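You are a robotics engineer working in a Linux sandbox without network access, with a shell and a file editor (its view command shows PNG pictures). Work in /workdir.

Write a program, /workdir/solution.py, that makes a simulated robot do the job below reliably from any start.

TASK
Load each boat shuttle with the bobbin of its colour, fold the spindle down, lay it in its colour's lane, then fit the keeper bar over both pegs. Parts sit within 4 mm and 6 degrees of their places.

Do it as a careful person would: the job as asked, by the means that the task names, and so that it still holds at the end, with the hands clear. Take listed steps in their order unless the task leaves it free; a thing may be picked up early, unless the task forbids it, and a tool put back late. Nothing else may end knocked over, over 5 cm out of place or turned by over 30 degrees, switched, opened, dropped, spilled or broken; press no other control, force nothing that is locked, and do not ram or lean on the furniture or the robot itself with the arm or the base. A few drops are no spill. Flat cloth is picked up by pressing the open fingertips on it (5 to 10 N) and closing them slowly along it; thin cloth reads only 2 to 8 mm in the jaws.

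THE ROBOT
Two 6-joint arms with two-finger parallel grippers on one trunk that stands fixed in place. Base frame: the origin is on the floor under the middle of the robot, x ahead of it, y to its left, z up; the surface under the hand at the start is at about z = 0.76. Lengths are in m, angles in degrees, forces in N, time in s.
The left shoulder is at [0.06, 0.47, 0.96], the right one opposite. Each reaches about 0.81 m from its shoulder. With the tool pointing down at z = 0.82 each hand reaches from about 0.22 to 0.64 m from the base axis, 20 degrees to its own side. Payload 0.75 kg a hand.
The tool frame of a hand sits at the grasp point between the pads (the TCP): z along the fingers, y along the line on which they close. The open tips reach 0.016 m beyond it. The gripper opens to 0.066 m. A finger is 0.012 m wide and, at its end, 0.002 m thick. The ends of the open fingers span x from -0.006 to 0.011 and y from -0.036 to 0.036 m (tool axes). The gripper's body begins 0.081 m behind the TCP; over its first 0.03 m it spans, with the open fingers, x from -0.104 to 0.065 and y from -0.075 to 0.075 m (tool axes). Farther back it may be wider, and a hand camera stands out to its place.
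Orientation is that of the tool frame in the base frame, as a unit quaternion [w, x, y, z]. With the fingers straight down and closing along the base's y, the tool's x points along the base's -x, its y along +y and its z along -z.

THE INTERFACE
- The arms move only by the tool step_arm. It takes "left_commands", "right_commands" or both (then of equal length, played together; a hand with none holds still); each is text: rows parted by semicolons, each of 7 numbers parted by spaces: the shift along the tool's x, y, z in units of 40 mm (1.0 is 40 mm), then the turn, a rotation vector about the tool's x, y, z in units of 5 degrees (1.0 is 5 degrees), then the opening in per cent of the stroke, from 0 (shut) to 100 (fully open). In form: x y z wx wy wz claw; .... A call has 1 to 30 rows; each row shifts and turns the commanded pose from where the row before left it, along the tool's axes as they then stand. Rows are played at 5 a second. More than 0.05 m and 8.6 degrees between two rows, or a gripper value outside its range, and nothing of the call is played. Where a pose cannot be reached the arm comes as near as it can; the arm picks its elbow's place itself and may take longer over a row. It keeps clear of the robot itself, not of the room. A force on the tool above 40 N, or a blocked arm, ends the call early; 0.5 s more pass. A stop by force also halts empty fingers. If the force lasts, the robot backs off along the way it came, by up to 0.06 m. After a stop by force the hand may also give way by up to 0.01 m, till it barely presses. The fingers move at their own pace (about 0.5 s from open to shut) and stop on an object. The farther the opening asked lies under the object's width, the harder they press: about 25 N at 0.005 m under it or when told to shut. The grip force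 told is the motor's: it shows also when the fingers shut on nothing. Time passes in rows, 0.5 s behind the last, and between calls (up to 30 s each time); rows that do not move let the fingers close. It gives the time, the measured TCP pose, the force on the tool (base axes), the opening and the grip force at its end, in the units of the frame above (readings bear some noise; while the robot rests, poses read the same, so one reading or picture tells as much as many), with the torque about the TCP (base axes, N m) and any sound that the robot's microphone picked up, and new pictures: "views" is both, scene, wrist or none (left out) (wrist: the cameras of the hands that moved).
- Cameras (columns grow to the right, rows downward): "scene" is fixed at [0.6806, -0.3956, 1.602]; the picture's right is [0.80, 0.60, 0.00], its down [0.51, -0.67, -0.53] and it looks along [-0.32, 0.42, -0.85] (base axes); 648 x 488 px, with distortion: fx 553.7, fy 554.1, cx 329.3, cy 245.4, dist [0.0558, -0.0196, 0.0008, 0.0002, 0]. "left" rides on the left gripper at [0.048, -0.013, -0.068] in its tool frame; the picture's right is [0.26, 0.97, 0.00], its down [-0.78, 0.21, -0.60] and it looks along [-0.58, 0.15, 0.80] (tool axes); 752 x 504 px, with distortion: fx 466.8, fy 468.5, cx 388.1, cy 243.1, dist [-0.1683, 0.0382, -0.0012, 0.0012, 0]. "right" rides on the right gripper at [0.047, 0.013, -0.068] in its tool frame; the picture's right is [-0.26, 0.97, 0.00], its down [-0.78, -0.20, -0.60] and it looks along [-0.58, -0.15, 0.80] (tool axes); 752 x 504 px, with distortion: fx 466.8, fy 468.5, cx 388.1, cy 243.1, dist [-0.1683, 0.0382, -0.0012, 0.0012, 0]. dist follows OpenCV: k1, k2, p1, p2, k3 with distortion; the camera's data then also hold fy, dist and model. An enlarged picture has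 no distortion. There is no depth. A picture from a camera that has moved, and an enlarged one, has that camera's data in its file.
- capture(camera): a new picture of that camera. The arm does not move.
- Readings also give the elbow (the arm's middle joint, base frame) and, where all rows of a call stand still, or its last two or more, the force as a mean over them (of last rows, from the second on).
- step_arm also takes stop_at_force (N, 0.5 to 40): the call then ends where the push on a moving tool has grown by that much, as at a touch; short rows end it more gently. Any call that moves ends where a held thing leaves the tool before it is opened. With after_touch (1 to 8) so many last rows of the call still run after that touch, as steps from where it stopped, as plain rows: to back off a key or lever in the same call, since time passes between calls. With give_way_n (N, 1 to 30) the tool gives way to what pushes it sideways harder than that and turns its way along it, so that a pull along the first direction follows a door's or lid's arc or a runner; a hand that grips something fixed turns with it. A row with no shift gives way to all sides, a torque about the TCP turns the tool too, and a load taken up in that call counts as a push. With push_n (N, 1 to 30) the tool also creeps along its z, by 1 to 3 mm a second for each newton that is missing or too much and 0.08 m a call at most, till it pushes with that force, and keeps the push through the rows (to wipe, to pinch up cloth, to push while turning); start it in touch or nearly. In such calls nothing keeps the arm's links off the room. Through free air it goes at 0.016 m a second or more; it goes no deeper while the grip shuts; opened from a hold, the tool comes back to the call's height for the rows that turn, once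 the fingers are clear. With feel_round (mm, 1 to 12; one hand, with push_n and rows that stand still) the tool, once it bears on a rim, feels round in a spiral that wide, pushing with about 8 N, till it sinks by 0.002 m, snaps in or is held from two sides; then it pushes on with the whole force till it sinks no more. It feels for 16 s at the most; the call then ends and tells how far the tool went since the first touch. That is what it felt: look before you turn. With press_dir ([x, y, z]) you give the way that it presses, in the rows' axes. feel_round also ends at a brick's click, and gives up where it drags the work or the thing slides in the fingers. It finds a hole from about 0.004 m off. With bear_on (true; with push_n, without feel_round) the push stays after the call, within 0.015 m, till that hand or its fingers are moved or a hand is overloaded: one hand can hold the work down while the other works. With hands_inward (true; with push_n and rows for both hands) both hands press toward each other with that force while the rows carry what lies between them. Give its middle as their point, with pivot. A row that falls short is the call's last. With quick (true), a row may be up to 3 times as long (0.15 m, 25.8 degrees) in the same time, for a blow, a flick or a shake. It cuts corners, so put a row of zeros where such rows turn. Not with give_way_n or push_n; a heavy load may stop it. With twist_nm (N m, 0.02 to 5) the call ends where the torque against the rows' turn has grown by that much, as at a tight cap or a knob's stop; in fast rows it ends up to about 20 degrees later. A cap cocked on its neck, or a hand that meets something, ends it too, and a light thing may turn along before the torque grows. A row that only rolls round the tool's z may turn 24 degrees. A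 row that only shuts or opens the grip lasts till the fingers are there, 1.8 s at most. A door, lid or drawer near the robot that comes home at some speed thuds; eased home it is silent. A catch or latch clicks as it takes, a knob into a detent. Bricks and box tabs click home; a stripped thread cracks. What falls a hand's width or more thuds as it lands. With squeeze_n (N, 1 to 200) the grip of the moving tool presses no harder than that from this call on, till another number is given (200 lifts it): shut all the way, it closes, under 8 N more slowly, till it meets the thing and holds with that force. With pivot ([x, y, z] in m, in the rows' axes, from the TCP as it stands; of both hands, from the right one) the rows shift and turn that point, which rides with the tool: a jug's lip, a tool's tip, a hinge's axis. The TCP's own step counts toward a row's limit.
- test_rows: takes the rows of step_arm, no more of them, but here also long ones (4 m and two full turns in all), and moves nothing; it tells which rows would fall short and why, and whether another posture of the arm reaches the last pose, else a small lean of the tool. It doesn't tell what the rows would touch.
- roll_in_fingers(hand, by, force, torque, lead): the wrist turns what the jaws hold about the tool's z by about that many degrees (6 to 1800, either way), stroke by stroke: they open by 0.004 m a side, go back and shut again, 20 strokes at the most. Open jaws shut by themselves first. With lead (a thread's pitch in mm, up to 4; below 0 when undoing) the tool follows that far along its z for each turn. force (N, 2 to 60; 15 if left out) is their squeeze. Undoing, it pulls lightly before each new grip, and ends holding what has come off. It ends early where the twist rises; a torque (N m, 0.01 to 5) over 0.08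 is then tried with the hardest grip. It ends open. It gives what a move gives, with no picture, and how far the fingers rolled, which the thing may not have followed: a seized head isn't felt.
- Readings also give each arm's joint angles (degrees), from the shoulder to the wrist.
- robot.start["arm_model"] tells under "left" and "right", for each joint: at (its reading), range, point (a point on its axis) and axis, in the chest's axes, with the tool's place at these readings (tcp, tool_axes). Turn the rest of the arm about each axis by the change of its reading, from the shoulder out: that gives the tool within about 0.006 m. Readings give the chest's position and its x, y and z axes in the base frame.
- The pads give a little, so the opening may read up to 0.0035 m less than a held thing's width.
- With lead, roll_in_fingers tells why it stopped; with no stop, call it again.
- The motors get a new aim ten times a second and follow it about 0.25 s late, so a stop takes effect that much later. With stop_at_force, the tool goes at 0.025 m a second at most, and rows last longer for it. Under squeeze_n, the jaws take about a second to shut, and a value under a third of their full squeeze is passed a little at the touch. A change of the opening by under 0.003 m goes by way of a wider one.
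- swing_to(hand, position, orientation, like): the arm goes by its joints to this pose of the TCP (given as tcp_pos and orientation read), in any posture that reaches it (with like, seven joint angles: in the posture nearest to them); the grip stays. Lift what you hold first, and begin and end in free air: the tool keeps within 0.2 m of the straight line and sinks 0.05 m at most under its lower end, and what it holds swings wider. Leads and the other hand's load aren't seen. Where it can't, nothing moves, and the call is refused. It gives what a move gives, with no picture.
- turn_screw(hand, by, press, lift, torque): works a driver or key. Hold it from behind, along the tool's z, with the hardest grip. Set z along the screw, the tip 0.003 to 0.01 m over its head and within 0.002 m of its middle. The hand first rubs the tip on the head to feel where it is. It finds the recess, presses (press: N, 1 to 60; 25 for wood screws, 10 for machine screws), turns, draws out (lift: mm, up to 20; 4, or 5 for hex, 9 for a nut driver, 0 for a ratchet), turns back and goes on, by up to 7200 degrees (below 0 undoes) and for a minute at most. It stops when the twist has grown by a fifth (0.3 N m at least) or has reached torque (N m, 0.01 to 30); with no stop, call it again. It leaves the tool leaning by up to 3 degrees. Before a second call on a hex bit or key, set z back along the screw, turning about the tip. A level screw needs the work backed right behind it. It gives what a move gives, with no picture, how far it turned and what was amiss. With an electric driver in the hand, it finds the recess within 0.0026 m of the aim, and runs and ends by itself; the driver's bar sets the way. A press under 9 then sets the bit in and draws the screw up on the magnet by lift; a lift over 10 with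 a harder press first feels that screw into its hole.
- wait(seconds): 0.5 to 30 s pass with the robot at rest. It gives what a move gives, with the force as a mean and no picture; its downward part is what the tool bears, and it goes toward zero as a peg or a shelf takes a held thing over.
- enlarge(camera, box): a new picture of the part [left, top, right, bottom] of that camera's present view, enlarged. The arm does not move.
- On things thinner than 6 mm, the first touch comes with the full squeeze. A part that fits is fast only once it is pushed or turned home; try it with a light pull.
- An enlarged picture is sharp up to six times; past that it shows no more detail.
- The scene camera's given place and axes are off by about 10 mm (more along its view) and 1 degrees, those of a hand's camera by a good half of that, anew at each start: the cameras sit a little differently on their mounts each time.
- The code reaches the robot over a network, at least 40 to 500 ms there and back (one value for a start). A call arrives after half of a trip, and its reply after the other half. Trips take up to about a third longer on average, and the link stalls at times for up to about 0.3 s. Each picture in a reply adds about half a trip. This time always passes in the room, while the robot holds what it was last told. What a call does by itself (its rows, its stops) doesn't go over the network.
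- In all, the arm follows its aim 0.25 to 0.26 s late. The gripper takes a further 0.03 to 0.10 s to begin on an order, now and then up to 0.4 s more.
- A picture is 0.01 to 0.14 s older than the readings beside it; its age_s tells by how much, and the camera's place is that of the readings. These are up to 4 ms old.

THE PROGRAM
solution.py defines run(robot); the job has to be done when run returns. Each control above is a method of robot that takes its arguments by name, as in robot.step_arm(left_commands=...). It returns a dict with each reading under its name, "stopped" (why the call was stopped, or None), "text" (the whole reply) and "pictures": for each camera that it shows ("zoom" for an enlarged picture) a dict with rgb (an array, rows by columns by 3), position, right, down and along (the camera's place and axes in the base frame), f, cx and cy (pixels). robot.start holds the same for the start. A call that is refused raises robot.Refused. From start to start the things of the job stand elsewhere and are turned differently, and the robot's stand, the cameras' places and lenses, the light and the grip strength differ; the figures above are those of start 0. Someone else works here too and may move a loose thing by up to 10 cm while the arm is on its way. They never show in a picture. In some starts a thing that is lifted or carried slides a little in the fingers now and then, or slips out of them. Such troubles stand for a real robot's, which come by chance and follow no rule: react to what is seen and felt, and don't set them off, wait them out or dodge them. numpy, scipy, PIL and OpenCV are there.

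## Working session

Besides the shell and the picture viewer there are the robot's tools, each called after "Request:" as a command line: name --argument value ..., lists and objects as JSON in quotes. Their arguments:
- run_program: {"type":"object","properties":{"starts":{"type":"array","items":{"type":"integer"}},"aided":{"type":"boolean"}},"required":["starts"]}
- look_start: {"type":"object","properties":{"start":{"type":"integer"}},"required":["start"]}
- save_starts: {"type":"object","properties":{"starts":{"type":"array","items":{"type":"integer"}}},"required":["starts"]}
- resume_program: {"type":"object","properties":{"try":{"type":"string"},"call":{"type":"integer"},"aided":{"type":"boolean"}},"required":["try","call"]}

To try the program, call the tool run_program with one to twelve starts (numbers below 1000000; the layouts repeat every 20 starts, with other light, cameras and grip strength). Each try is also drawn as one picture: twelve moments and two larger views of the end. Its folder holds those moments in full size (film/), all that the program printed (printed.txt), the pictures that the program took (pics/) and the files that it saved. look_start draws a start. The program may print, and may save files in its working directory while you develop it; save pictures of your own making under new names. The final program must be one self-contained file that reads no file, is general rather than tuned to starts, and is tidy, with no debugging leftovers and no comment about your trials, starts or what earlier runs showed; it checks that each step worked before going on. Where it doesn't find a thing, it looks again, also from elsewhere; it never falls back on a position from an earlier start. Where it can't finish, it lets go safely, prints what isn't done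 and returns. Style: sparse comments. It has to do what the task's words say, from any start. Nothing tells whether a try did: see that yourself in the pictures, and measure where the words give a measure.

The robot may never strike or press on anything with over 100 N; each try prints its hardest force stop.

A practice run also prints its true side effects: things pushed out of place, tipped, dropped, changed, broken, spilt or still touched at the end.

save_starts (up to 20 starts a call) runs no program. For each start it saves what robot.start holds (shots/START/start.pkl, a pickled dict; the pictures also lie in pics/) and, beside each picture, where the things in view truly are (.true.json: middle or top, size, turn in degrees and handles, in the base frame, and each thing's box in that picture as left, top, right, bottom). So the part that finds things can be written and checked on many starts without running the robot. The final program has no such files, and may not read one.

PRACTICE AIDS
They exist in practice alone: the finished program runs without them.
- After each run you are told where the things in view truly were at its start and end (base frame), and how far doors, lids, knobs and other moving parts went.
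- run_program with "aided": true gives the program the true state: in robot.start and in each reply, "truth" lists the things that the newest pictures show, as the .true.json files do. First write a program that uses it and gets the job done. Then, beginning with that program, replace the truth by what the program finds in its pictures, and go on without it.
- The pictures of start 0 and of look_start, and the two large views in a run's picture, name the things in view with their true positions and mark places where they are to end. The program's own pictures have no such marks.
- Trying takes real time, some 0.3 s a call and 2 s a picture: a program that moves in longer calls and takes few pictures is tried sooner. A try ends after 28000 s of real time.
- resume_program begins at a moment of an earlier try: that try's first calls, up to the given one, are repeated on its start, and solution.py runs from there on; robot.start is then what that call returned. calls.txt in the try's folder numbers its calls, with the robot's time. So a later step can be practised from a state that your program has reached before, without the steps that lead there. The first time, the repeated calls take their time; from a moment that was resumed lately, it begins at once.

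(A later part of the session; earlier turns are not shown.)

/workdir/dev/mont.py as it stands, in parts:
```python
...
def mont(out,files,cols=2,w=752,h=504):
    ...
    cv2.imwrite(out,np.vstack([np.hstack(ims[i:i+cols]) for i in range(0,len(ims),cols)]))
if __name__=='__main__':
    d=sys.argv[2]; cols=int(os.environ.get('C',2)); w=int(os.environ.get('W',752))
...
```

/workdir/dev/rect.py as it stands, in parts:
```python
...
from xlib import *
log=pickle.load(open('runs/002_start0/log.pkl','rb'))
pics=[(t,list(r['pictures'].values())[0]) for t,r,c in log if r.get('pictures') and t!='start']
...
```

Request:
run_program --starts '[0,5,9]' --aided true

```text
start 0: the program ran to its end; ended at 135 s after 100 calls; force stops 0; side effects: none; picture: runs/003_start0/film.png
truly, at the start (base frame, m): shuttle rack middle [0.405, 0.104, 0.789], turned -89.0 degrees; purple boat shuttle middle [0.414, 0.349, 0.773], turned -175.0 degrees; purple weft bobbin middle [0.468, -0.06, 0.814], turned -90.0 degrees; yellow boat shuttle middle [0.419, 0.411, 0.773], turned 179.0 degrees; yellow weft bobbin middle [0.348, -0.06, 0.814], turned -90.0 degrees; teal boat shuttle middle [0.423, 0.25, 0.773], turned 179.0 degrees; teal weft bobbin middle [0.408, -0.06, 0.814], turned -90.0 degrees; keeper bar middle [0.41, -0.236, 0.767], turned -87.0 degrees; teal shuttle spindle middle [0.475, 0.25, 0.805], turned to 90.0 degrees (shut 0.0, open 90.0); peg board middle [0.408, -0.06, 0.778], turned -90.0 degrees; purple shuttle spindle middle [0.466, 0.353, 0.805], turned to 90.0 degrees (shut 0.0, open 90.0); yarn scale tare button middle [0.594, 0.205, 0.781], slid to -0.0 (shut 0.0, open 0.002); yellow shuttle spindle middle [0.471, 0.41, 0.805],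 turned to 90.0 degrees (shut 0.0, open 90.0); yarn scale middle [0.68, 0.26, 0.771], turned -90.0 degrees
truly, at the end (base frame, m): shuttle rack middle [0.405, 0.104, 0.789], turned -89.0 degrees; purple boat shuttle middle [0.414, 0.349, 0.773], turned -175.0 degrees; purple weft bobbin middle [0.468, -0.06, 0.814], turned -90.0 degrees; yellow boat shuttle middle [0.419, 0.411, 0.773], turned 179.0 degrees; yellow weft bobbin middle [0.348, -0.06, 0.814], turned -90.0 degrees; teal boat shuttle middle [0.423, 0.25, 0.773], turned 179.0 degrees; teal weft bobbin middle [0.408, -0.06, 0.814], turned -90.0 degrees; keeper bar middle [0.41, -0.236, 0.767], turned -87.0 degrees; peg board middle [0.408, -0.06, 0.778], turned -90.0 degrees; purple shuttle spindle middle [0.466, 0.353, 0.805], turned to 90.0 degrees (shut 0.0, open 90.0); yellow shuttle spindle middle [0.471, 0.41, 0.805], turned to 90.0 degrees (shut 0.0, open 90.0); teal shuttle spindle middle [0.475, 0.25, 0.805], turned to 90.0 degrees (shut 0.0, open 90.0); yarn end middle [0.762, -0.418, 0.769]; yarn end middle [0.755, -0.443, 0.77]; taut yarn hank middle [0.626, -0.55, 0.813], turned -90.0 degrees; dye recipe card middle [0.83, 0.02, 0.762], turned 0.0 degrees
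truly, parts that move: teal shuttle spindle turns from 0 (shut) to 90 (open) degrees: 90 at the start, 90 to 90 on the way, 90 at the end; purple shuttle spindle turns from 0 (shut) to 90 (open) degrees: 90 at the start, 90 to 90 on the way, 90 at the end; yarn scale tare button slides from 0 (shut) to 2 (open) mm: -0 at the start, -0 to -0 on the way, -0 at the end; yellow shuttle spindle turns from 0 (shut) to 90 (open) degrees: 90 at the start, 90 to 90 on the way, 90 at the end
0.104 0.876] err mm [-0.7  1.5 -6.3] deg [0.8215 0.423  0.2997] F [-0.9, 1.8, -2.6] q [53.1, 27.1, 0.0, 88.7, -0.2, 65.2, 48.4] w 0.0661 None
go left t 103.9 cmd [0.335 0.104 0.876] err mm [-0.4  0.6 -6.2] deg [0.6875 0.3438 0.    ] F [-0.1, 0.3, -2.4] q [53.1, 27.1, 0.0, 88.7, -0.2, 65.0, 53.1] w 0.0661 None
go left t 105.2 cmd [0.335 0.104 0.876] err mm [ 2.8  1.4 -6.1] deg [0.682  0.2997 0.1445] F [6.3, -6.8, -1.5] q [54.6, 25.6, 0.0, 91.4, -4.8, 61.0, 56.9] w 0.0661 None
go left t 106.4 cmd [0.335 0.104 0.876] err mm [-1.4  0.7  1.4] deg [ 0.     -0.4584  0.1146] F [-5.3, 5.9, 0.3] q [53.3, 25.7, 0.0, 89.4, -0.4, 64.6, 53.5] w 0.0661 None
go left t 107.8 cmd [0.335 0.104 0.876] err mm [-0.7  0.2  0.9] deg [-0.005  -0.2997 -0.1145] F [-5.4, 6.5, 0.5] q [51.5, 27.8, 0.0, 86.0, 4.0, 69.1, 49.8] w 0.0661 None
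go left t 108.9 cmd [0.335 0.104 0.876] err mm [ 1.7  0.2 -6.6] deg [0.8021 0.4584 0.2292] F [5.8, -7.2, -2.5] q [52.9, 27.4, 0.0, 88.2, -0.1, 65.2, 53.2] w 0.0661 None
go left t 111.0 cmd [0.35 0.08 1.  ] err mm [0.3 2.8 0.4] deg [0.3438 0.     0.2292] F [-5.0, 8.9, -2.9] q [53.2, 25.9, 0.0, 64.8, -0.1, 89.5, 53.3] w 0.04 None
go right t 115.4 cmd [ 0.35 -0.12  1.02] err mm [-4.3 -1.4 -0.6] deg [0.0485 0.5534 0.3475] F [-6.3, -2.4, -1.1] q [34.2, 1.8, 0.0, 109.7, 55.2, 51.0, -85.7] w 0.0659 None
go left t 119.5 cmd [0.35 0.08 1.  ] err mm [1.  1.  0.5] deg [ 0.081  -0.081   0.4049] F [-3.3, 3.4, -1.1] q [53.3, 26.2, 0.0, 64.3, -0.2, 89.5, -36.4] w 0.04 None
go left t 123.6 cmd [0.3  0.35 1.05] err mm [-0.4 -4.  -2.2] deg [-0.3438 -0.2292 -0.4584] F [4.8, -3.4, 1.9] q [27.2, -17.0, 0.0, 110.2, 0.2, 86.5, 26.6] w 0.04 None
go right t 127.2 cmd [ 0.56 -0.2   0.9 ] err mm [-3.1  0.5 -1.9] deg [0.1935 0.6679 0.6124] F [-7.4, -3.9, 0.0] q [29.2, 36.3, 0.0, 68.1, -2.0, 61.3, 9.4] w 0.0659 None
go right t 128.8 cmd [ 0.56 -0.2   0.9 ] err mm [-2.8  0.5 -1.8] deg [0.228  0.5586 0.4979] F [-6.4, -3.5, 0.0] q [29.2, 36.4, 0.0, 68.1, -2.0, 61.3, 9.4] w 0.0659 None
go right t 130.7 cmd [ 0.56 -0.2   0.9 ] err mm [-2.6  1.  -2.4] deg [0.2082 0.6706 0.5006] F [-7.5, -2.7, -0.3] q [29.2, 36.6, 0.0, 67.8, -1.9, 61.4, 9.4] w 0.0461 None
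go right t 132.6 cmd [ 0.56 -0.2   0.9 ] err mm [-2.9  0.8 -2.4] deg [0.1661 0.9085 0.4857] F [-9.3, -5.9, -1.0] q [29.1, 36.6, 0.0, 67.7, -1.9, 61.6, 9.4] w 0.0256 None
go right t 134.6 cmd [ 0.56 -0.2   0.9 ] err mm [-1.2  1.5 -2. ] deg [0.4862 0.4888 0.4129] F [0.7, 0.0, 0.4] q [29.1, 36.6, 0.0, 67.7, -1.8, 61.1, 9.4] w 0.0062 None

start 5: the program ran to its end; ended at 137 s after 100 calls; force stops 0; side effects: none; picture: runs/003_start5/film.png
truly, at the start (base frame, m): shuttle rack middle [0.358, 0.115, 0.789], turned -90.0 degrees; purple boat shuttle middle [0.343, 0.351, 0.773], turned 177.0 degrees; purple weft bobbin middle [0.422, -0.047, 0.814], turned -74.0 degrees; yellow boat shuttle middle [0.386, 0.427, 0.773], turned 3.0 degrees; yellow weft bobbin middle [0.306, -0.079, 0.814], turned -74.0 degrees; teal boat shuttle middle [0.35, 0.273, 0.773], turned -173.0 degrees; teal weft bobbin middle [0.364, -0.063, 0.814], turned -74.0 degrees; keeper bar middle [0.352, -0.212, 0.767], turned 143.0 degrees; teal shuttle spindle middle [0.402, 0.28, 0.805], turned to 90.0 degrees (shut 0.0, open 90.0); peg board middle [0.364, -0.063, 0.778], turned -74.0 degrees; purple shuttle spindle middle [0.395, 0.348, 0.805], turned to 90.0 degrees (shut 0.0, open 90.0); yarn scale tare button middle [0.544, 0.205, 0.781], slid to -0.0 (shut 0.0, open 0.002); yellow shuttle spindle middle [0.335, 0.424, 0.805], turned to 90.0 degrees (shut 0.0, open 90.0); yarn scale middle [0.63, 0.26, 0.771], turned -90.0 degrees
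truly, at the end (base frame, m): shuttle rack middle [0.358, 0.115, 0.789], turned -90.0 degrees; purple boat shuttle middle [0.343, 0.351, 0.773], turned 177.0 degrees; purple weft bobbin middle [0.422, -0.047, 0.814], turned -74.0 degrees; yellow boat shuttle middle [0.386, 0.427, 0.773], turned 3.0 degrees; yellow weft bobbin middle [0.306, -0.079, 0.814], turned -74.0 degrees; teal boat shuttle middle [0.35, 0.273, 0.773], turned -173.0 degrees; teal weft bobbin middle [0.364, -0.063, 0.814], turned -74.0 degrees; keeper bar middle [0.352, -0.212, 0.767], turned 143.0 degrees; yellow shuttle spindle middle [0.335, 0.424, 0.805], turned to 90.0 degrees (shut 0.0, open 90.0); purple shuttle spindle middle [0.395, 0.348, 0.805], turned to 90.0 degrees (shut 0.0, open 90.0); teal shuttle spindle middle [0.402, 0.28, 0.805], turned to 90.0 degrees (shut 0.0, open 90.0); peg board middle [0.364, -0.063, 0.778], turned -74.0 degrees; yarn end middle [0.712, -0.418, 0.769]; yarn snippet middle [0.687, -0.445, 0.761]; yarn end middle [0.705, -0.443, 0.77]; dye recipe card middle [0.78, 0.02, 0.762], turned 0.0 degrees
truly, parts that move: teal shuttle spindle turns from 0 (shut) to 90 (open) degrees: 90 at the start, 90 to 90 on the way, 90 at the end; purple shuttle spindle turns from 0 (shut) to 90 (open) degrees: 90 at the start, 90 to 90 on the way, 90 at the end; yarn scale tare button slides from 0 (shut) to 2 (open) mm: -0 at the start, -0 to -0 on the way, -0 at the end; yellow shuttle spindle turns from 0 (shut) to 90 (open) degrees: 90 at the start, 90 to 90 on the way, 90 at the end
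.0455 0.2985 0.2997] F [0.0, -1.4, -4.4] q [57.4, 21.1, 0.0, 99.0, -0.3, 60.9, 52.8] w 0.0663 None
go left t 105.4 cmd [0.288 0.115 0.876] err mm [-1.4  1.6 -7.6] deg [ 0.9167  0.3438 -0.3438] F [1.0, -1.6, -3.3] q [57.4, 21.1, 0.0, 99.0, -0.3, 60.8, 57.1] w 0.0663 None
go left t 106.7 cmd [0.288 0.115 0.876] err mm [ 3.2 -0.1 -4.4] deg [ 0.5774  0.0707 -0.0895] F [3.9, -6.3, -1.7] q [59.0, 19.8, 0.0, 100.6, -5.3, 57.7, 61.7] w 0.0663 None
go left t 107.9 cmd [0.288 0.115 0.876] err mm [-1.   0.6  0. ] deg [ 0.1146 -0.4584 -0.1146] F [-4.7, 6.0, 0.0] q [57.6, 19.9, 0.0, 99.2, -0.5, 60.7, 57.7] w 0.0663 None
go left t 109.3 cmd [0.288 0.115 0.876] err mm [-1.2  0.1  0.7] deg [ 0.     -0.2997  0.    ] F [-5.4, 6.7, -0.8] q [55.6, 21.6, 0.0, 96.6, 4.4, 64.6, 53.5] w 0.0663 None
go left t 110.5 cmd [0.288 0.115 0.876] err mm [ 4.1  0.1 -4.8] deg [ 0.3438  0.1146 -0.1146] F [5.0, -6.3, -2.2] q [56.9, 21.2, 0.0, 98.1, -0.1, 61.1, 56.8] w 0.0663 None
go left t 112.7 cmd [0.35 0.08 1.  ] err mm [-1.7  0.1 -1.2] deg [ 0.1146  0.     -0.1146] F [-7.3, 9.1, -2.7] q [53.6, 26.1, 0.0, 64.9, -0.1, 89.2, 53.4] w 0.0399 None
go right t 117.0 cmd [ 0.35 -0.12  1.02] err mm [-4.2 -1.2 -0.6] deg [-0.2403  0.1861  0.1762] F [-5.6, -2.8, -1.1] q [34.3, 1.7, 0.0, 109.8, 54.9, 50.7, -85.6] w 0.0658 None
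go left t 121.2 cmd [0.35 0.08 1.  ] err mm [-0.4 -0.1 -0.5] deg [ 0.4052 -0.081   0.4862] F [-4.8, 5.3, -3.3] q [53.5, 26.4, 0.0, 64.2, -0.3, 89.7, -36.0] w 0.0399 None
go left t 125.3 cmd [0.3  0.35 1.05] err mm [ 1.6 -2.2 -2.2] deg [-0.4584 -0.3438 -0.5729] F [5.1, -4.4, 2.4] q [26.7, -16.9, 0.0, 110.1, 0.3, 86.4, 26.0] w 0.0399 None
go right t 128.9 cmd [ 0.56 -0.2   0.9 ] err mm [-3.   1.1 -0.4] deg [0.401  0.4887 0.1545] F [-10.2, -6.0, -1.3] q [29.2, 36.2, 0.0, 68.1, -2.0, 61.2, 9.9] w 0.0658 None
go right t 130.5 cmd [ 0.56 -0.2   0.9 ] err mm [-2.7  1.1 -0.3] deg [0.401  0.4887 0.1545] F [-8.1, -4.8, -1.6] q [29.2, 36.2, 0.0, 68.1, -2.0, 61.2, 9.9] w 0.0658 None
go right t 132.5 cmd [ 0.56 -0.2   0.9 ] err mm [-2.6  0.2 -1. ] deg [ 0.0949  0.4349 -0.1134] F [-8.8, -5.8, -0.4] q [29.2, 36.3, 0.0, 68.0, -2.3, 61.3, 10.1] w 0.0459 None
go right t 134.4 cmd [ 0.56 -0.2   0.9 ] err mm [-2.2  0.6 -0.8] deg [ 0.2068  0.4546 -0.0987] F [-5.7, -2.6, 0.5] q [29.2, 36.3, 0.0, 67.9, -2.2, 61.2, 10.1] w 0.0261 None
go right t 136.4 cmd [ 0.56 -0.2   0.9 ] err mm [-1.5  1.5 -0.7] deg [ 0.6014  0.178  -0.0622] F [0.6, -0.4, 1.5] q [29.2, 36.4, 0.0, 67.9, -2.1, 60.9, 10.1] w 0.006 None

start 9: the program ran to its end; ended at 174 s after 100 calls; force stops 0; side effects: none; picture: runs/003_start9/film.png
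truly, at the start (base frame, m): shuttle rack middle [0.411, 0.104, 0.789], turned -90.0 degrees; purple boat shuttle middle [0.404, 0.346, 0.773], turned -175.0 degrees; purple weft bobbin middle [0.482, -0.051, 0.814], turned -75.0 degrees; yellow boat shuttle middle [0.406, 0.421, 0.773], turned 178.0 degrees; yellow weft bobbin middle [0.366, -0.082, 0.814], turned -75.0 degrees; teal boat shuttle middle [0.396, 0.271, 0.773], turned -170.0 degrees; teal weft bobbin middle [0.424, -0.066, 0.814], turned -75.0 degrees; keeper bar middle [0.385, -0.23, 0.767], turned -23.0 degrees; teal shuttle spindle middle [0.447, 0.28, 0.805], turned to 90.0 degrees (shut 0.0, open 90.0); peg board middle [0.424, -0.066, 0.778], turned -75.0 degrees; purple shuttle spindle middle [0.455, 0.35, 0.805], turned to 90.0 degrees (shut 0.0, open 90.0); yarn scale tare button middle [0.594, 0.205, 0.781], slid to -0.0 (shut 0.0, open 0.002); yellow shuttle spindle middle [0.458, 0.419, 0.805], turned to 90.0 degrees (shut 0.0, open 90.0); yarn scale middle [0.68, 0.26, 0.771], turned -90.0 degrees
truly, at the end (base frame, m): shuttle rack middle [0.411, 0.104, 0.789], turned -90.0 degrees; purple boat shuttle middle [0.404, 0.346, 0.773], turned -175.0 degrees; purple weft bobbin middle [0.482, -0.051, 0.814], turned -75.0 degrees; yellow boat shuttle middle [0.406, 0.421, 0.773], turned 178.0 degrees; yellow weft bobbin middle [0.366, -0.082, 0.814], turned -75.0 degrees; teal boat shuttle middle [0.396, 0.271, 0.773], turned -170.0 degrees; teal weft bobbin middle [0.424, -0.066, 0.814], turned -75.0 degrees; keeper bar middle [0.385, -0.23, 0.767], turned -23.0 degrees; peg board middle [0.424, -0.066, 0.778], turned -75.0 degrees; purple shuttle spindle middle [0.455, 0.35,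 0.805], turned to 90.0 degrees (shut 0.0, open 90.0); teal shuttle spindle middle [0.447, 0.28, 0.805], turned to 90.0 degrees (shut 0.0, open 90.0); yellow shuttle spindle middle [0.458, 0.419, 0.805], turned to 90.0 degrees (shut 0.0, open 90.0); yarn end middle [0.762, -0.418, 0.769]; yarn snippet middle [0.738, -0.445, 0.761]; yarn end middle [0.756, -0.443, 0.77]; taut yarn hank middle [0.626, -0.55, 0.813], turned -90.0 degrees
truly, parts that move: teal shuttle spindle turns from 0 (shut) to 90 (open) degrees: 90 at the start, 90 to 90 on the way, 90 at the end; purple shuttle spindle turns from 0 (shut) to 90 (open) degrees: 90 at the start, 90 to 90 on the way, 90 at the end; yarn scale tare button slides from 0 (shut) to 2 (open) mm: -0 at the start, -0 to -0 on the way, -0 at the end; yellow shuttle spindle turns from 0 (shut) to 90 (open) degrees: 90 at the start, 90 to 90 on the way, 90 at the end
 mm [-1.3  1.5 -8.2] deg [1.0554 0.5275 0.1852] F [0.2, -0.2, -2.6] q [52.6, 27.9, 0.0, 87.8, -0.2, 65.4, 47.8] w 0.0652 None
go left t 134.6 cmd [0.341 0.104 0.876] err mm [-0.7  1.  -8. ] deg [ 0.8021  0.2292 -0.5729] F [2.9, -4.4, -3.4] q [52.6, 27.8, 0.0, 87.8, -0.2, 65.2, 52.0] w 0.0652 None
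go left t 136.7 cmd [0.341 0.104 0.876] err mm [ 3.2  0.  -5.1] deg [0.219  0.4142 0.239 ] F [5.7, -7.2, -0.9] q [53.8, 26.1, 0.0, 90.2, -4.4, 61.2, 56.0] w 0.0652 None
go left t 138.2 cmd [0.341 0.104 0.876] err mm [-0.9  0.1  1.3] deg [ 0.3438 -0.3438 -0.2292] F [-4.3, 4.9, 0.2] q [52.7, 26.7, 0.0, 87.8, -0.4, 65.5, 52.6] w 0.0652 None
go left t 140.3 cmd [0.341 0.104 0.876] err mm [-1.3  0.5  0.4] deg [ 0.244  -0.2997  0.3335] F [-6.5, 7.0, 0.2] q [51.0, 28.5, 0.0, 84.9, 3.8, 69.6, 49.8] w 0.0652 None
go left t 141.8 cmd [0.341 0.104 0.876] err mm [ 2.3  0.  -6. ] deg [0.4584 0.3438 0.2292] F [6.0, -6.9, -1.2] q [52.3, 28.0, 0.0, 87.1, 0.0, 65.5, 52.4] w 0.0652 None
go left t 144.8 cmd [0.35 0.08 1.  ] err mm [ 1.5  2.1 -1.8] deg [ 0.4584 -0.1146  0.2292] F [-5.0, 6.4, -3.1] q [53.2, 26.3, 0.0, 64.6, -0.2, 89.4, 53.3] w 0.0397 None
go right t 149.5 cmd [ 0.35 -0.12  1.02] err mm [-3.2 -0.5 -0.1] deg [0.303  0.0734 0.0342] F [-3.5, -1.1, 0.7] q [34.3, 1.8, 0.0, 109.9, 55.6, 50.5, -86.2] w 0.066 None
go left t 154.4 cmd [0.35 0.08 1.  ] err mm [ 1.6  0.9 -1.2] deg [ 0.081  -0.2431  0.4862] F [-0.8, 1.0, 0.0] q [53.2, 26.3, 0.0, 64.4, -0.2, 89.3, -36.3] w 0.0397 None
go left t 159.4 cmd [0.3  0.35 1.05] err mm [ 0.9 -1.3 -0.8] deg [-0.5729 -0.3438 -0.5729] F [5.4, -3.3, 2.9] q [26.4, -17.2, 0.0, 110.1, 0.5, 86.6, 25.7] w 0.0397 None
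go right t 163.3 cmd [ 0.56 -0.2   0.9 ] err mm [-3.5  1.  -0.8] deg [0.3694 0.5837 0.2889] F [-9.7, -4.2, -1.0] q [29.2, 36.1, 0.0, 68.3, -1.9, 61.1, 9.6] w 0.066 None
go right t 165.3 cmd [ 0.56 -0.2   0.9 ] err mm [-3.2  1.  -0.6] deg [0.3665 0.5979 0.2689] F [-8.5, -4.6, -0.7] q [29.2, 36.2, 0.0, 68.2, -1.9, 61.1, 9.6] w 0.066 None
go right t 167.9 cmd [ 0.56 -0.2   0.9 ] err mm [-2.8  0.9 -0.4] deg [0.401  0.4887 0.1545] F [-7.5, -5.1, 0.4] q [29.2, 36.2, 0.0, 68.1, -2.0, 61.1, 9.8] w 0.0462 None
go right t 170.7 cmd [ 0.56 -0.2   0.9 ] err mm [-2.4  0.7 -0.4] deg [0.3039 0.4716 0.0279] F [-8.2, -3.9, -0.5] q [29.2, 36.3, 0.0, 68.0, -2.1, 61.1, 10.0] w 0.0259 None
go right t 173.5 cmd [ 0.56 -0.2   0.9 ] err mm [-1.6  1.  -0.6] deg [0.5669 0.2873 0.0522] F [-3.7, -2.3, 0.2] q [29.2, 36.3, 0.0, 68.0, -2.1, 61.0, 10.0] w 0.006 None
```

```bash
cd /workdir; cat > dev/load.py <<'EOF'
import pickle,numpy as np
def load(run):
    out=[];last=None
    for t,r,c in pickle.load(open(f'/workdir/runs/{run}/log.pkl','rb')):
        if 'left_tcp_pos' in r: last=r
        out.append((t,r,last,c))
    return out
def pics(run,tag=None):
    return [(t,k,p,last) for t,r,last,c in load(run) for k,p in (r.get('pictures') or {}).items() if tag is None or t==tag]
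EOF
python3 - <<'EOF'
import sys; sys.path.insert(0,'dev')
from load import *; from mont import mont
f=pics('003_start0','finger'); s=pics('003_start0','side')
print([r.keys() for t,r,l,c in load('003_start0') if t=='finger'][0])
mont('v/a.png',[p[2]['rgb'][:,:,::-1] for p in [f[0],f[2],f[3],f[6],s[0],s[1]]])
EOF
```

```text
dict_keys(['stopped', 'text', 'taken', 'truth', 'pictures'])
```

View /workdir/v/a.png

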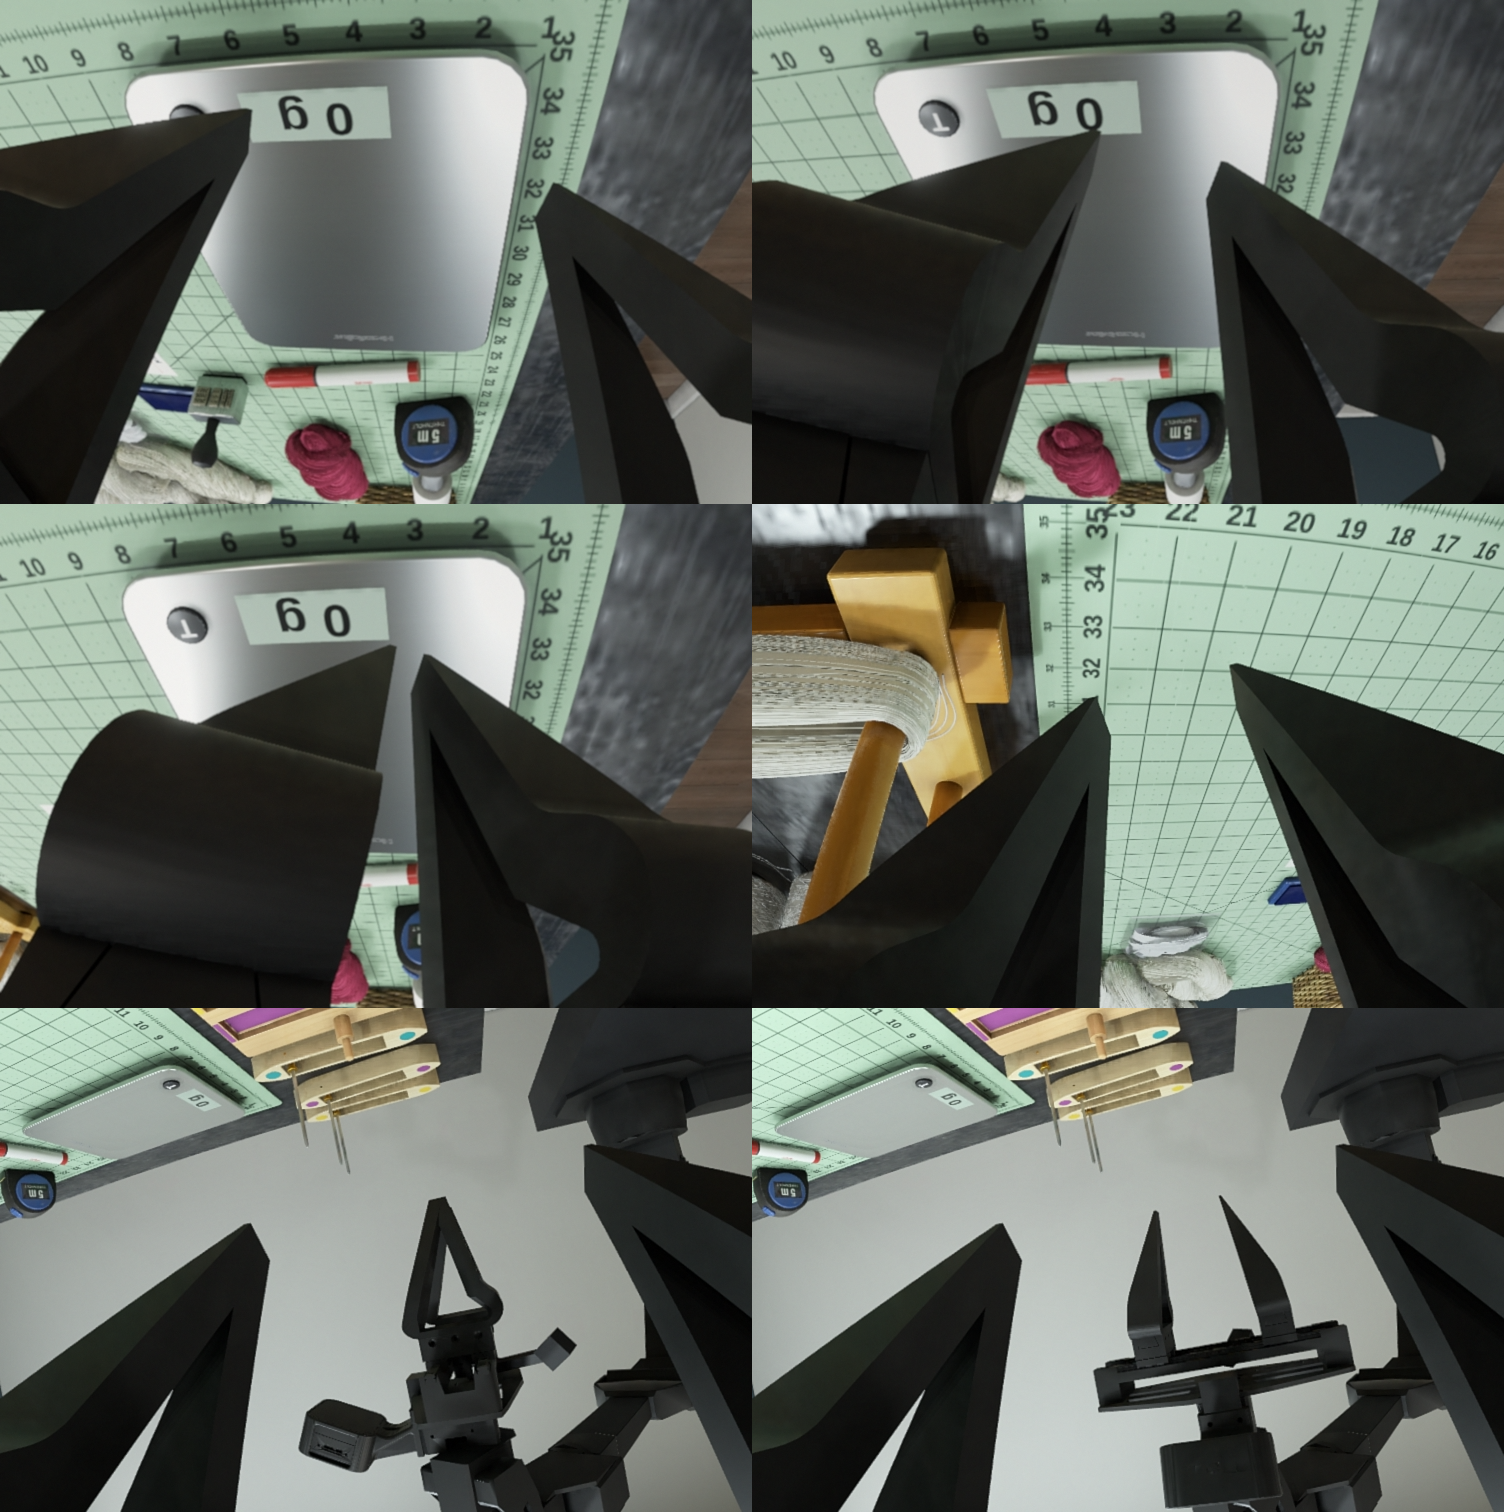

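```bash
cd /workdir; cat > dev/off.py <<'EOF'
"""offline geometry calibration: parametric edge models"""
import numpy as np, cv2, json, sys
from scipy.spatial.transform import Rotation as Ro
from scipy.ndimage import gaussian_filter1d
np.set_printoptions(precision=3,suppress=True,linewidth=200)
def Rv(v): return cv2.Rodrigues(np.asarray(v,float))[0]
def rv(R): return Ro.from_matrix(R).as_rotvec()
def Rq(q): return Ro.from_quat(q,scalar_first=True).as_matrix()
def T(R=np.eye(3),p=(0,0,0)):
    M=np.eye(4); M[:3,:3]=R; M[:3,3]=p; return M
def D(x): return T(Rv(x[3:]),x[:3])
def tf(M,P): return P@M[:3,:3].T+M[:3,3]
inv=np.linalg.inv
def unit(v): return v/np.linalg.norm(v,axis=-1,keepdims=True)
class Cam:
    def __init__(s,p):
        s.rgb=p['rgb'].astype('f4')/255; s.f=np.array([p['f'],p.get('fy',p['f'])]); s.c=np.array([p['cx'],p['cy']])
        s.d=p.get('dist',np.zeros(5)); R=np.stack([p['right'],p['down'],p['along']],1); u,_,v=np.linalg.svd(R)
        s.read=T(u@v,p['position']); s.H,s.W=s.rgb.shape[:2]
    def px(s,P):
        z=np.maximum(P[...,2],1e-3); x=np.clip(P[...,0]/z,-2,2); y=np.clip(P[...,1]/z,-2,2); r=x*x+y*y; k1,k2,p1,p2,k3=s.d
        g=1+r*(k1+r*(k2+r*k3))
        return np.stack([x*g+2*p1*x*y+p2*(r+2*x*x),y*g+p1*(r+2*y*y)+2*p2*x*y],-1)*s.f+s.c+OFF
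OFF=np.zeros(2)
CH={'teal':(-1,.5,.5),'purple':(.4,-1,.6),'yellow':(.3,.7,-1),'lum':(.33,.34,.33),'warm':(1.3,.2,-1),'white':(.1,.1,.8),'any':(0,0,0)}
class E:
    def __init__(s): s.P=[];s.T=[];s.N=[];s.W=[];s.g=[];s.ok=[]
    def add(s,P,T_,N,ch,g,ok=True,sg=1):
        n=len(P); s.P.append(P); s.T.append(np.broadcast_to(T_,(n,3))); s.N.append(np.broadcast_to(N,(n,3)))
        s.W.append(np.broadcast_to(np.array(CH[ch])*sg,(n,3))); s.g+= [g]*n; s.ok.append(np.broadcast_to(ok,(n,)))
    def done(s):
        for k in 'P T N W ok'.split(): setattr(s,k,np.concatenate(getattr(s,k)))
        s.P=s.P*1e-3; s.g=np.array(s.g); return s
def circ(c,r,n):
    a=np.arange(n)*2*np.pi/n; N=np.stack([np.cos(a),np.sin(a),0*a],1); return np.array(c)+N*r,np.cross([0,0,1],N),N
def seg(a,b,n,N):
    a=np.array(a,float);b=np.array(b,float); return a+(np.arange(n)[:,None]+.5)/n*(b-a),np.tile(unit(b-a),(n,1)),np.tile(np.array(N,float),(n,1))
def rect(c,hx,hy,nx,ny,m=1.5):
    x,y,z=c; S=[seg((x-hx+m,y+s*hy,z),(x+hx-m,y+s*hy,z),nx,(0,s,0)) for s in(1,-1)]+[seg((x+s*hx,y-hy+m,z),(x+s*hx,y+hy-m,z),ny,(s,0,0)) for s in(1,-1)]
    return [np.concatenate(k) for k in zip(*S)]
def facing(P,N,eye): return (unit(eye-P)*N).sum(1)
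def fillet(P,T_,N,r,eye):
    C=P-N*r-[0,0,r]; m=unit(np.cross(T_,eye-C)); m*=np.sign((m*N).sum(1))[:,None]; return C+m*r
def rod(e,a,b,r,n,eye,ch,g):
    P,T_,_=seg(a,b,n,(0,0,0)); v=eye-P; v-=T_*(v*T_).sum(1)[:,None]; d=np.linalg.norm(v,axis=1)[:,None]; v/=d
    for s in(1,-1):
        m=s*np.cross(T_,v); k=np.clip(r/d,0,.99); e.add(P+r*(m*np.sqrt(1-k*k)+v*k),T_,m,ch,g)
G=dict(s_dx=74,s_dr=8.3,s_dz=26.2,s_c0=-60,s_c1=50,s_cw=14,s_z=26,s_w=18,s_w1=17.6,s_w2=15.3,s_w3=11.2,s_w4=5.8,s_f=1,s_hx=-52,s_sr=2,s_top=112,
 r_z=16,r_p=56,r_sw=18,r_s0=97.5,r_s1=102.5,r_sz=16.2,r_pw=19,r_pl=96,r_fz=5,r_fw=19,r_hx=110,r_hy=104,r_f=1,r_px=97,r_pr=7.5,r_qr=4,r_sh=39,r_tz=59,
 b_r=10.5,b_z=84,b_tr=9.7,b_yr=10,b_fl=3,b_h=3,b_hz=82.5,k_w=10,k_l=110,k_z=14,k_hx=97,k_hr=5.2,k_f=1)
def shuttle(col,eye,g):
    e=E()
    for s in(1,-1): e.add(*circ((s*g['s_dx'],0,g['s_dz']),g['s_dr'],24),col,'dot')
    e.add(*rect(((g['s_c0']+g['s_c1'])/2,0,g['s_z']),(g['s_c1']-g['s_c0'])/2,g['s_cw'],24,8),'lum','cav',sg=-1)
    xs=np.array([-91,-83,-75,-66,-55,55,66,75,83,91]); ws=np.array([g[k] for k in 's_w4 s_w3 s_w2 s_w1 s_w s_w s_w1 s_w2 s_w3 s_w4'.split()])
    from scipy.interpolate import PchipInterpolator
    f=PchipInterpolator(xs,ws); x=np.arange(-90,91,4.)
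    for s in(1,-1):
        P=np.stack([x,s*f(x),0*x+g['s_z']],1); T_=unit(np.stack([1+0*x,s*f(x,1),0*x],1)); N=s*np.cross([0,0,1],T_)
        e.add(fillet(P,T_,N,g['s_f'],eye),T_,N,'warm','out',facing(P,N,eye)<-.03)
    rod(e,(g['s_hx'],0,35),(g['s_hx'],0,105),g['s_sr'],16,eye,'any','spin')
    return e.done()
def rack(col,eye,g):
    e=E()
    for i,c in enumerate(['purple','yellow','teal']):
        x=(i-1)*g['r_p']
        for s in(1,-1): e.add(*rect((x,s*(g['r_s0']+g['r_s1'])/2,g['r_sz']),g['r_sw'],(g['r_s1']-g['r_s0'])/2,6,1),c,'stripe')
        P,T_,N=rect((x,0,g['r_z']),g['r_pw'],g['r_pl'],6,24,3); f=facing(P,N,eye)
        e.add(P,T_,N,c,'near',f>.03); e.add(P,T_,N,'lum','far',f<-.2,sg=-1)
        P,T_,N=rect((x,0,g['r_fz']),g['r_fw'],g['r_pl']+g['r_fw']-g['r_pw'],4,20,10); e.add(P,T_,N,c,'floor',facing(P,N,eye)<-.1)
    P,T_,N=rect((0,0,g['r_z']),g['r_hx'],g['r_hy'],28,28,7); e.add(fillet(P,T_,N,g['r_f'],eye),T_,N,'warm','out',facing(P,N,eye)<-.03)
    for s in(1,-1):
        rod(e,(s*g['r_px'],0,18),(s*g['r_px'],0,36),g['r_pr'],5,eye,'any','peg'); rod(e,(s*g['r_px'],0,44),(s*g['r_px'],0,57),g['r_qr'],4,eye,'any','pin')
    return e.done()
def bar(col,eye,g):
    e=E()
    for s in(1,-1): e.add(*circ((s*g['k_hx'],0,g['k_z']),g['k_hr'],16),'lum','hole',sg=-1)
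    P,T_,N=rect((0,0,g['k_z']),g['k_l'],g['k_w'],40,4,4); f=facing(P,N,eye)
    e.add(fillet(P,T_,N,g['k_f'],eye),T_,N,'warm','out',f<-.03); e.add(P-N*.3*g['k_f']-[0,0,.3*g['k_f']],T_,N,'lum','nr',f>.1)
    return e.done()
def bobbin(col,eye,g):
    e=E(); rod(e,(0,0,8),(0,0,76),g['b_yr'],16,eye,col,'yarn')
    P,T_,N=circ((0,0,g['b_z']),g['b_r'],32); f=facing(P,N,eye); e.add(fillet(P,T_,N,g['b_r']-g['b_tr'],eye),T_,N,'white','top',f<-.05)
    P,T_,N=circ((0,0,g['b_z']-g['b_fl']),g['b_r'],32); e.add(P,T_,N,col,'neck',f>.1,sg=-1)
    P,T_,N=circ((0,0,g['b_fl']),g['b_yr'],32); e.add(P,T_,N,col,'foot',facing(P,N,eye)>.1)
    e.add(*circ((0,0,g['b_hz']),g['b_h'],12),'white','hole',sg=-1)
    return e.done()
def measure(cam,M,e,reach):
    P=tf(M,e.P); uv=cam.px(P); t=unit(cam.px(P+1e-4*e.T@M[:3,:3].T)-uv+1e-12); n=t[:,::-1]*[1,-1]
    n*=np.sign(((cam.px(P+1e-4*e.N@M[:3,:3].T)-uv)*n).sum(1)+1e-12)[:,None]
    s=np.arange(-reach-3,reach+3.01,.5); k=np.arange(-2,3)
    q=(uv[:,None,None]+s[None,:,None,None]*n[:,None,None]+k[None,None,:,None]*t[:,None,None]).astype('f4')
    pr=cv2.remap(cam.rgb,q.reshape(len(P),-1,2),None,cv2.INTER_CUBIC).reshape(len(P),len(s),len(k),3).mean(2)
    gr=-gaussian_filter1d(pr,1.6,axis=1,order=1)*2
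    sc=np.where(np.abs(e.W).sum(1)[:,None]>0,(gr*e.W[:,None]).sum(2),np.linalg.norm(gr,axis=2)*.58)
    pk=(sc>=np.roll(sc,1,1))&(sc>np.roll(sc,-1,1))&(np.abs(s)<=reach)
    i=np.argmax(np.where(pk,sc*np.exp(-.5*(s/(reach*.8))**2),-1),1).clip(1,len(s)-2); a=np.arange(len(P))
    l,c,r=sc[a,i-1],sc[a,i],sc[a,i+1]; off=s[i]+.25*(l-r)/np.minimum(l-2*c+r,-1e-9)
    vis=e.ok&(uv>4).all(1)&(uv[:,0]<cam.W-5)&(uv[:,1]<cam.H-5)&(P[:,2]>.01)
    good=vis&pk[a,i]&(c>.012)
    return uv+off[:,None]*n,n,good,vis
EOF
cat > dev/off1.py <<'EOF'
import sys; sys.path.insert(0,'dev')
from off import *; from load import *; import pickle
def things(run):
    r=load(run)[0][1]; tr=r['truth']; tr=tr['things'] if isinstance(tr,dict) else tr; out=[]
    for t in tr:
        n=t['name']; f=shuttle if 'boat' in n else rack if 'rack' in n else bar if 'keeper' in n else bobbin if 'bobbin' in n else None
        if f: out.append([n,f,n.split()[0],T(Rv([0,0,np.radians(t['yaw'])]),[*t['centre'][:2],.772 if f is bobbin else .76])])
    return out
def classes(rgb):
    h,s,v=cv2.split(cv2.cvtColor(cv2.GaussianBlur(rgb,(0,0),1),cv2.COLOR_RGB2HSV))
    return {'teal':(abs(h-179)<12)&(s>.25),'purple':(abs(h-310)<18)&(s>.2),'yellow':(abs(h-49)<9)&(s>.48),'wood':(abs(h-38)<11)&(s>.12)&(s<.55)&(v>.3),'dark':v<.2}
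def probes(th):
    out=[]
    for n,f,c,M in th:
        if f is rack:
            for i,c in enumerate(['purple','yellow','teal']):
                out+=[(tf(M,np.array([[(i-1)*56+x,y,10] for x in(-12,0,12) for y in np.linspace(-90,90,9)])*1e-3),c)]
            out+=[(tf(M,np.array([[x,y,16] for x in(-105,-82,-28,28,82,105) for y in np.linspace(-100,100,9)])*1e-3),'wood')]
        if f is shuttle:
            out+=[(tf(M,np.array([[s*74+x,y,26] for s in(1,-1) for x in(-4,0,4) for y in(-4,0,4)])*1e-3),c)]
            out+=[(tf(M,np.array([[x,y,26] for x in np.linspace(-60,60,7) for y in(-15,15)])*1e-3),'wood')]
    return out
def coarse(cam,C,th):
    cl={k:cv2.GaussianBlur(v.astype('f4'),(0,0),3) for k,v in classes(cam.rgb).items()}; pr=probes(th); best=(-1,)
    for roll in np.radians(np.arange(-6,6.1,1.5)):
      for dz in(-.012,0,.012):
        C1=C@D([0,0,dz,0,0,roll]); S=np.zeros((141,141))
        for P,c in pr:
            uv=cam.px(tf(inv(C1),P)); im=cv2.copyMakeBorder(cl[c],140,140,140,140,0)
            for u,v in uv.round().astype(int):
                if -70<u<cam.W+69 and -70<v<cam.H+69: S+=im[v+70:v+211,u+70:u+211]
        i=np.unravel_index(S.argmax(),S.shape)
        if S[i]>best[0]: best=(S[i],C1@D([0,0,0,(i[0]-70)/cam.f[0],-(i[1]-70)/cam.f[0],0]))
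    return best[1]
def edges(t,C,g): return t[1](t[2],tf(inv(t[3]),C[:3,3])*1e3,g)
def fitcam(cam,C,th,g,reaches=(14,10,7,5,3,2,2),use=(rack,shuttle)):
    for reach in reaches:
        ms=[]
        for t in th:
            if t[1] not in use: continue
            e=edges(t,C,g); q,n,good,vis=measure(cam,inv(C)@t[3],e,reach); 
            if reach>4: good&=np.abs(e.W).sum(1)>0
            ms.append((tf(t[3],e.P[good]),q[good],n[good]))
        P,q,n=[np.concatenate(k) for k in zip(*ms)]
        for it in range(4):
            res=lambda x:((cam.px(tf(inv(C@D(x)),P))-q)*n).sum(1)
            r=res(np.zeros(6)); J=np.stack([(res(1e-5*k)-r)/1e-5 for k in np.eye(6)],1); w=1/(1+(r/(reach*.25))**2)
            C=C@D(-np.linalg.solve(J.T@(J*w[:,None])+np.eye(6)*1e3,J.T@(w*r)))
    return C,(np.abs(r)<.7).sum(),len(r)
if __name__=='__main__':
    data={}
    for run in sys.argv[1:]:
        th=things(run); L=[]
        for t,k,p,last in pics(run):
            if k!='left' or t not in('cap','back'): continue
            cam=Cam(p); C,a,b=fitcam(cam,coarse(cam,cam.read,th),th,G); L.append((t,p,last,C))
            print(a,b,end=' | ')
        data[run]=(th,L); print()
    pickle.dump(data,open('dev/fit1.pkl','wb'))
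EOF
time python3 dev/off1.py 003_start0 003_start5 003_start9
```

```text
461 678 | 351 544 | 437 655 | 297 461 | 345 406 | 571 824 | 392 602 | 415 599 | 391 589 | 252 345 | 305 491 | 485 662 | 321 510 | 298 477 | 357 553 | 493 627 | 556 818 | 436 560 | 403 619 | 426 630 | 413 723 | 454 773 | 193 376 | 192 380 | 195 357 | 200 379 | 195 353 | 201 400 | 199 389 | 194 371 | 192 380 | 187 371 | 
320 459 | 491 633 | 485 623 | 335 428 | 399 468 | 641 915 | 419 577 | 259 353 | 436 569 | 325 437 | 311 422 | 598 757 | 293 432 | 91 178 | 351 474 | 452 546 | 620 862 | 379 481 | 545 742 | 388 516 | 475 678 | 476 713 | 183 266 | 188 273 | 177 262 | 201 278 | 181 269 | 193 279 | 193 280 | 191 273 | 195 279 | 175 260 | 
413 564 | 471 647 | 546 727 | 274 428 | 388 447 | 724 923 | 437 567 | 371 511 | 443 579 | 329 419 | 379 513 | 650 758 | 385 542 | 364 495 | 402 536 | 476 566 | 737 897 | 474 543 | 507 644 | 434 554 | 495 688 | 470 652 | 250 358 | 239 352 | 241 354 | 258 372 | 254 370 | 247 360 | 245 363 | 238 360 | 259 367 | 239 349 | 
real	0m57.142s
user	0m56.786s
sys	0m1.789s
```

```bash
cd /workdir; cat > dev/off2.py <<'EOF'
import sys; sys.path.insert(0,'dev')
import off
from off1 import *
data=pickle.load(open('dev/fit1.pkl','rb'))
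shots=[]; TH={}
for run,(th,L) in data.items():
    TH[run]=th
    for t,p,last,C in L:
        if t=='cap': shots.append([run,[Cam(p)],C,last])
th=TH['003_start0']; cur=None
for t,k,p,last in pics('002_start0'):
    if t=='start': continue
    if k!='zoom':
        cam=Cam(p); C,a,b=fitcam(cam,coarse(cam,cam.read,th),th,G); print(k,a,b)
        cur=['003_start0',[cam],C,last]
        if a>100 and a>.45*b: shots.append(cur)
    else: cur[1].append(Cam(p))
g=dict(G); fixed={'s_z','r_p','r_z','s_top','s_hx','r_sh','r_tz','b_z'}-{'r_z','s_hx'}
keys=[k for k in g if k not in fixed]; pre={shuttle:'s_',rack:'r_',bar:'k_',bobbin:'b_'}
tid={(r,i):n for n,(r,i) in enumerate((r,i) for r in TH for i in range(len(TH[r])))}
nS=len(shots)*6; nT=len(tid)*3; N=nS+nT+len(keys)
for it,reach in enumerate([5,4,3,3,2,2,2]):
    H=np.zeros((N,N)); b=np.zeros(N); st={}
    for si,(run,cams,C,last) in enumerate(shots):
        for cam in cams:
            zf=max(1,cam.f[0]/700)
            for ti,t in enumerate(TH[run]):
                e=edges(t,C,g); q,n,good,vis=measure(cam,inv(C)@t[3],e,int(reach*zf))
                if good.sum()<6: continue
                res=lambda C,M,P:((cam.px(tf(inv(C)@M,P[good]))-q[good])*n[good]).sum(1)
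                r=res(C,t[3],e.P); J=[(res(C@D(1e-5*k),t[3],e.P)-r)/1e-5 for k in np.eye(6)]+[(res(C,t[3]@D(1e-5*np.eye(6)[k]),e.P)-r)/1e-5 for k in(0,1,5)]
                idx=list(range(si*6,si*6+6))+[nS+3*tid[run,ti]+k for k in range(3)]
                for ki,k in enumerate(keys):
                    if k.startswith(pre[t[1]]): J.append((res(C,t[3],edges(t,C,{**g,k:g[k]+.01}).P)-r)/.01); idx.append(nS+nT+ki)
                J=np.stack(J,1); sg=.3*zf**.5; w=np.maximum(0,1-(r/(reach*.55*zf))**2)**2/sg**2
                H[np.ix_(idx,idx)]+=J.T@(J*w[:,None]); b[idx]+=J.T@(w*r)
                for gg in set(e.g[good]): st.setdefault(pre[t[1]]+gg,[]).append(r[e.g[good]==gg]/zf)
    pr=np.r_[np.ones(nS)*1e2,np.tile([1e7,1e7,1e4],len(tid)),np.ones(len(keys))*2]
    dx=-np.linalg.solve(H+np.diag(pr),b)
    for si,s in enumerate(shots): s[2]=s[2]@D(dx[si*6:si*6+6])
    for (r,i),n in tid.items(): x=dx[nS+3*n:nS+3*n+3]; TH[r][i][3]=TH[r][i][3]@D([x[0],x[1],0,0,0,x[2]])
    for ki,k in enumerate(keys): g[k]+=dx[nS+nT+ki]
sd=np.sqrt(np.diag(np.linalg.inv(H+np.diag(pr))))[nS+nT:]
print(' '.join('%s=%.2f(%.2f)'%(k,g[k],s) for k,s in zip(keys,sd)))
print(' '.join('%s:%d,%.2f,%.2f'%(k,len(np.concatenate(v)),np.median(np.concatenate(v)),1.48*np.median(np.abs(np.concatenate(v)))) for k,v in st.items()))
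pickle.dump((g,TH),open('dev/geo.pkl','wb'))
for run,(th,L) in data.items():
    data[run]=(TH[run],[(t,p,last,fitcam(Cam(p),C,TH[run],g,(4,3,2,2))[0]) for t,p,last,C in L])
pickle.dump(data,open('dev/fit2.pkl','wb'))
EOF
time python3 dev/off2.py
```

```text
left 325 538
left 461 726
left 368 573
left 305 470
right 704 899
right 194 253
right 1 1
scene 902 984
s_dx=74.03(0.01) s_dr=8.12(0.00) s_dz=26.42(0.01) s_c0=-60.29(0.01) s_c1=50.21(0.01) s_cw=13.96(0.00) s_w=17.92(0.01) s_w1=17.54(0.01) s_w2=15.05(0.01) s_w3=11.26(0.01) s_w4=6.02(0.02) s_f=0.10(0.02) s_hx=-51.98(0.01) s_sr=1.95(0.00) r_z=16.88(0.01) r_sw=17.94(0.01) r_s0=98.00(0.01) r_s1=103.06(0.01) r_sz=17.30(0.01) r_pw=19.00(0.00) r_pl=96.22(0.01) r_fz=10.32(0.01) r_fw=15.89(0.01) r_hx=109.99(0.01) r_hy=104.11(0.02) r_f=-0.21(0.03) r_px=97.10(0.01) r_pr=7.83(0.01) r_qr=3.85(0.01) b_r=9.76(0.02) b_tr=10.33(0.04) b_yr=10.08(0.00) b_fl=3.98(0.01) b_h=2.66(0.02) b_hz=83.06(0.02) k_w=10.31(0.04) k_l=110.18(0.09) k_z=13.37(0.04) k_hx=96.88(0.06) k_hr=4.17(0.03) k_f=0.56(0.15)
r_far:4449,0.00,0.16 r_out:3474,-0.01,0.23 r_stripe:4054,0.01,0.30 r_floor:3973,-0.03,0.26 r_pin:863,0.07,0.54 r_near:3356,0.08,0.23 r_peg:1151,0.04,0.37 s_out:6498,-0.02,0.17 s_dot:6274,0.06,0.23 s_spin:3888,0.01,0.31 s_cav:8880,0.03,0.21 b_foot:1116,0.14,0.42 b_yarn:1799,-0.03,0.28 b_neck:528,0.07,0.39 b_top:537,-0.07,0.25 b_hole:380,0.14,0.65 k_hole:269,-0.02,0.23 k_out:302,-0.09,0.21 k_nr:333,-0.03,0.24
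real	1m29.043s
user	1m28.966s
sys	0m1.125s
```

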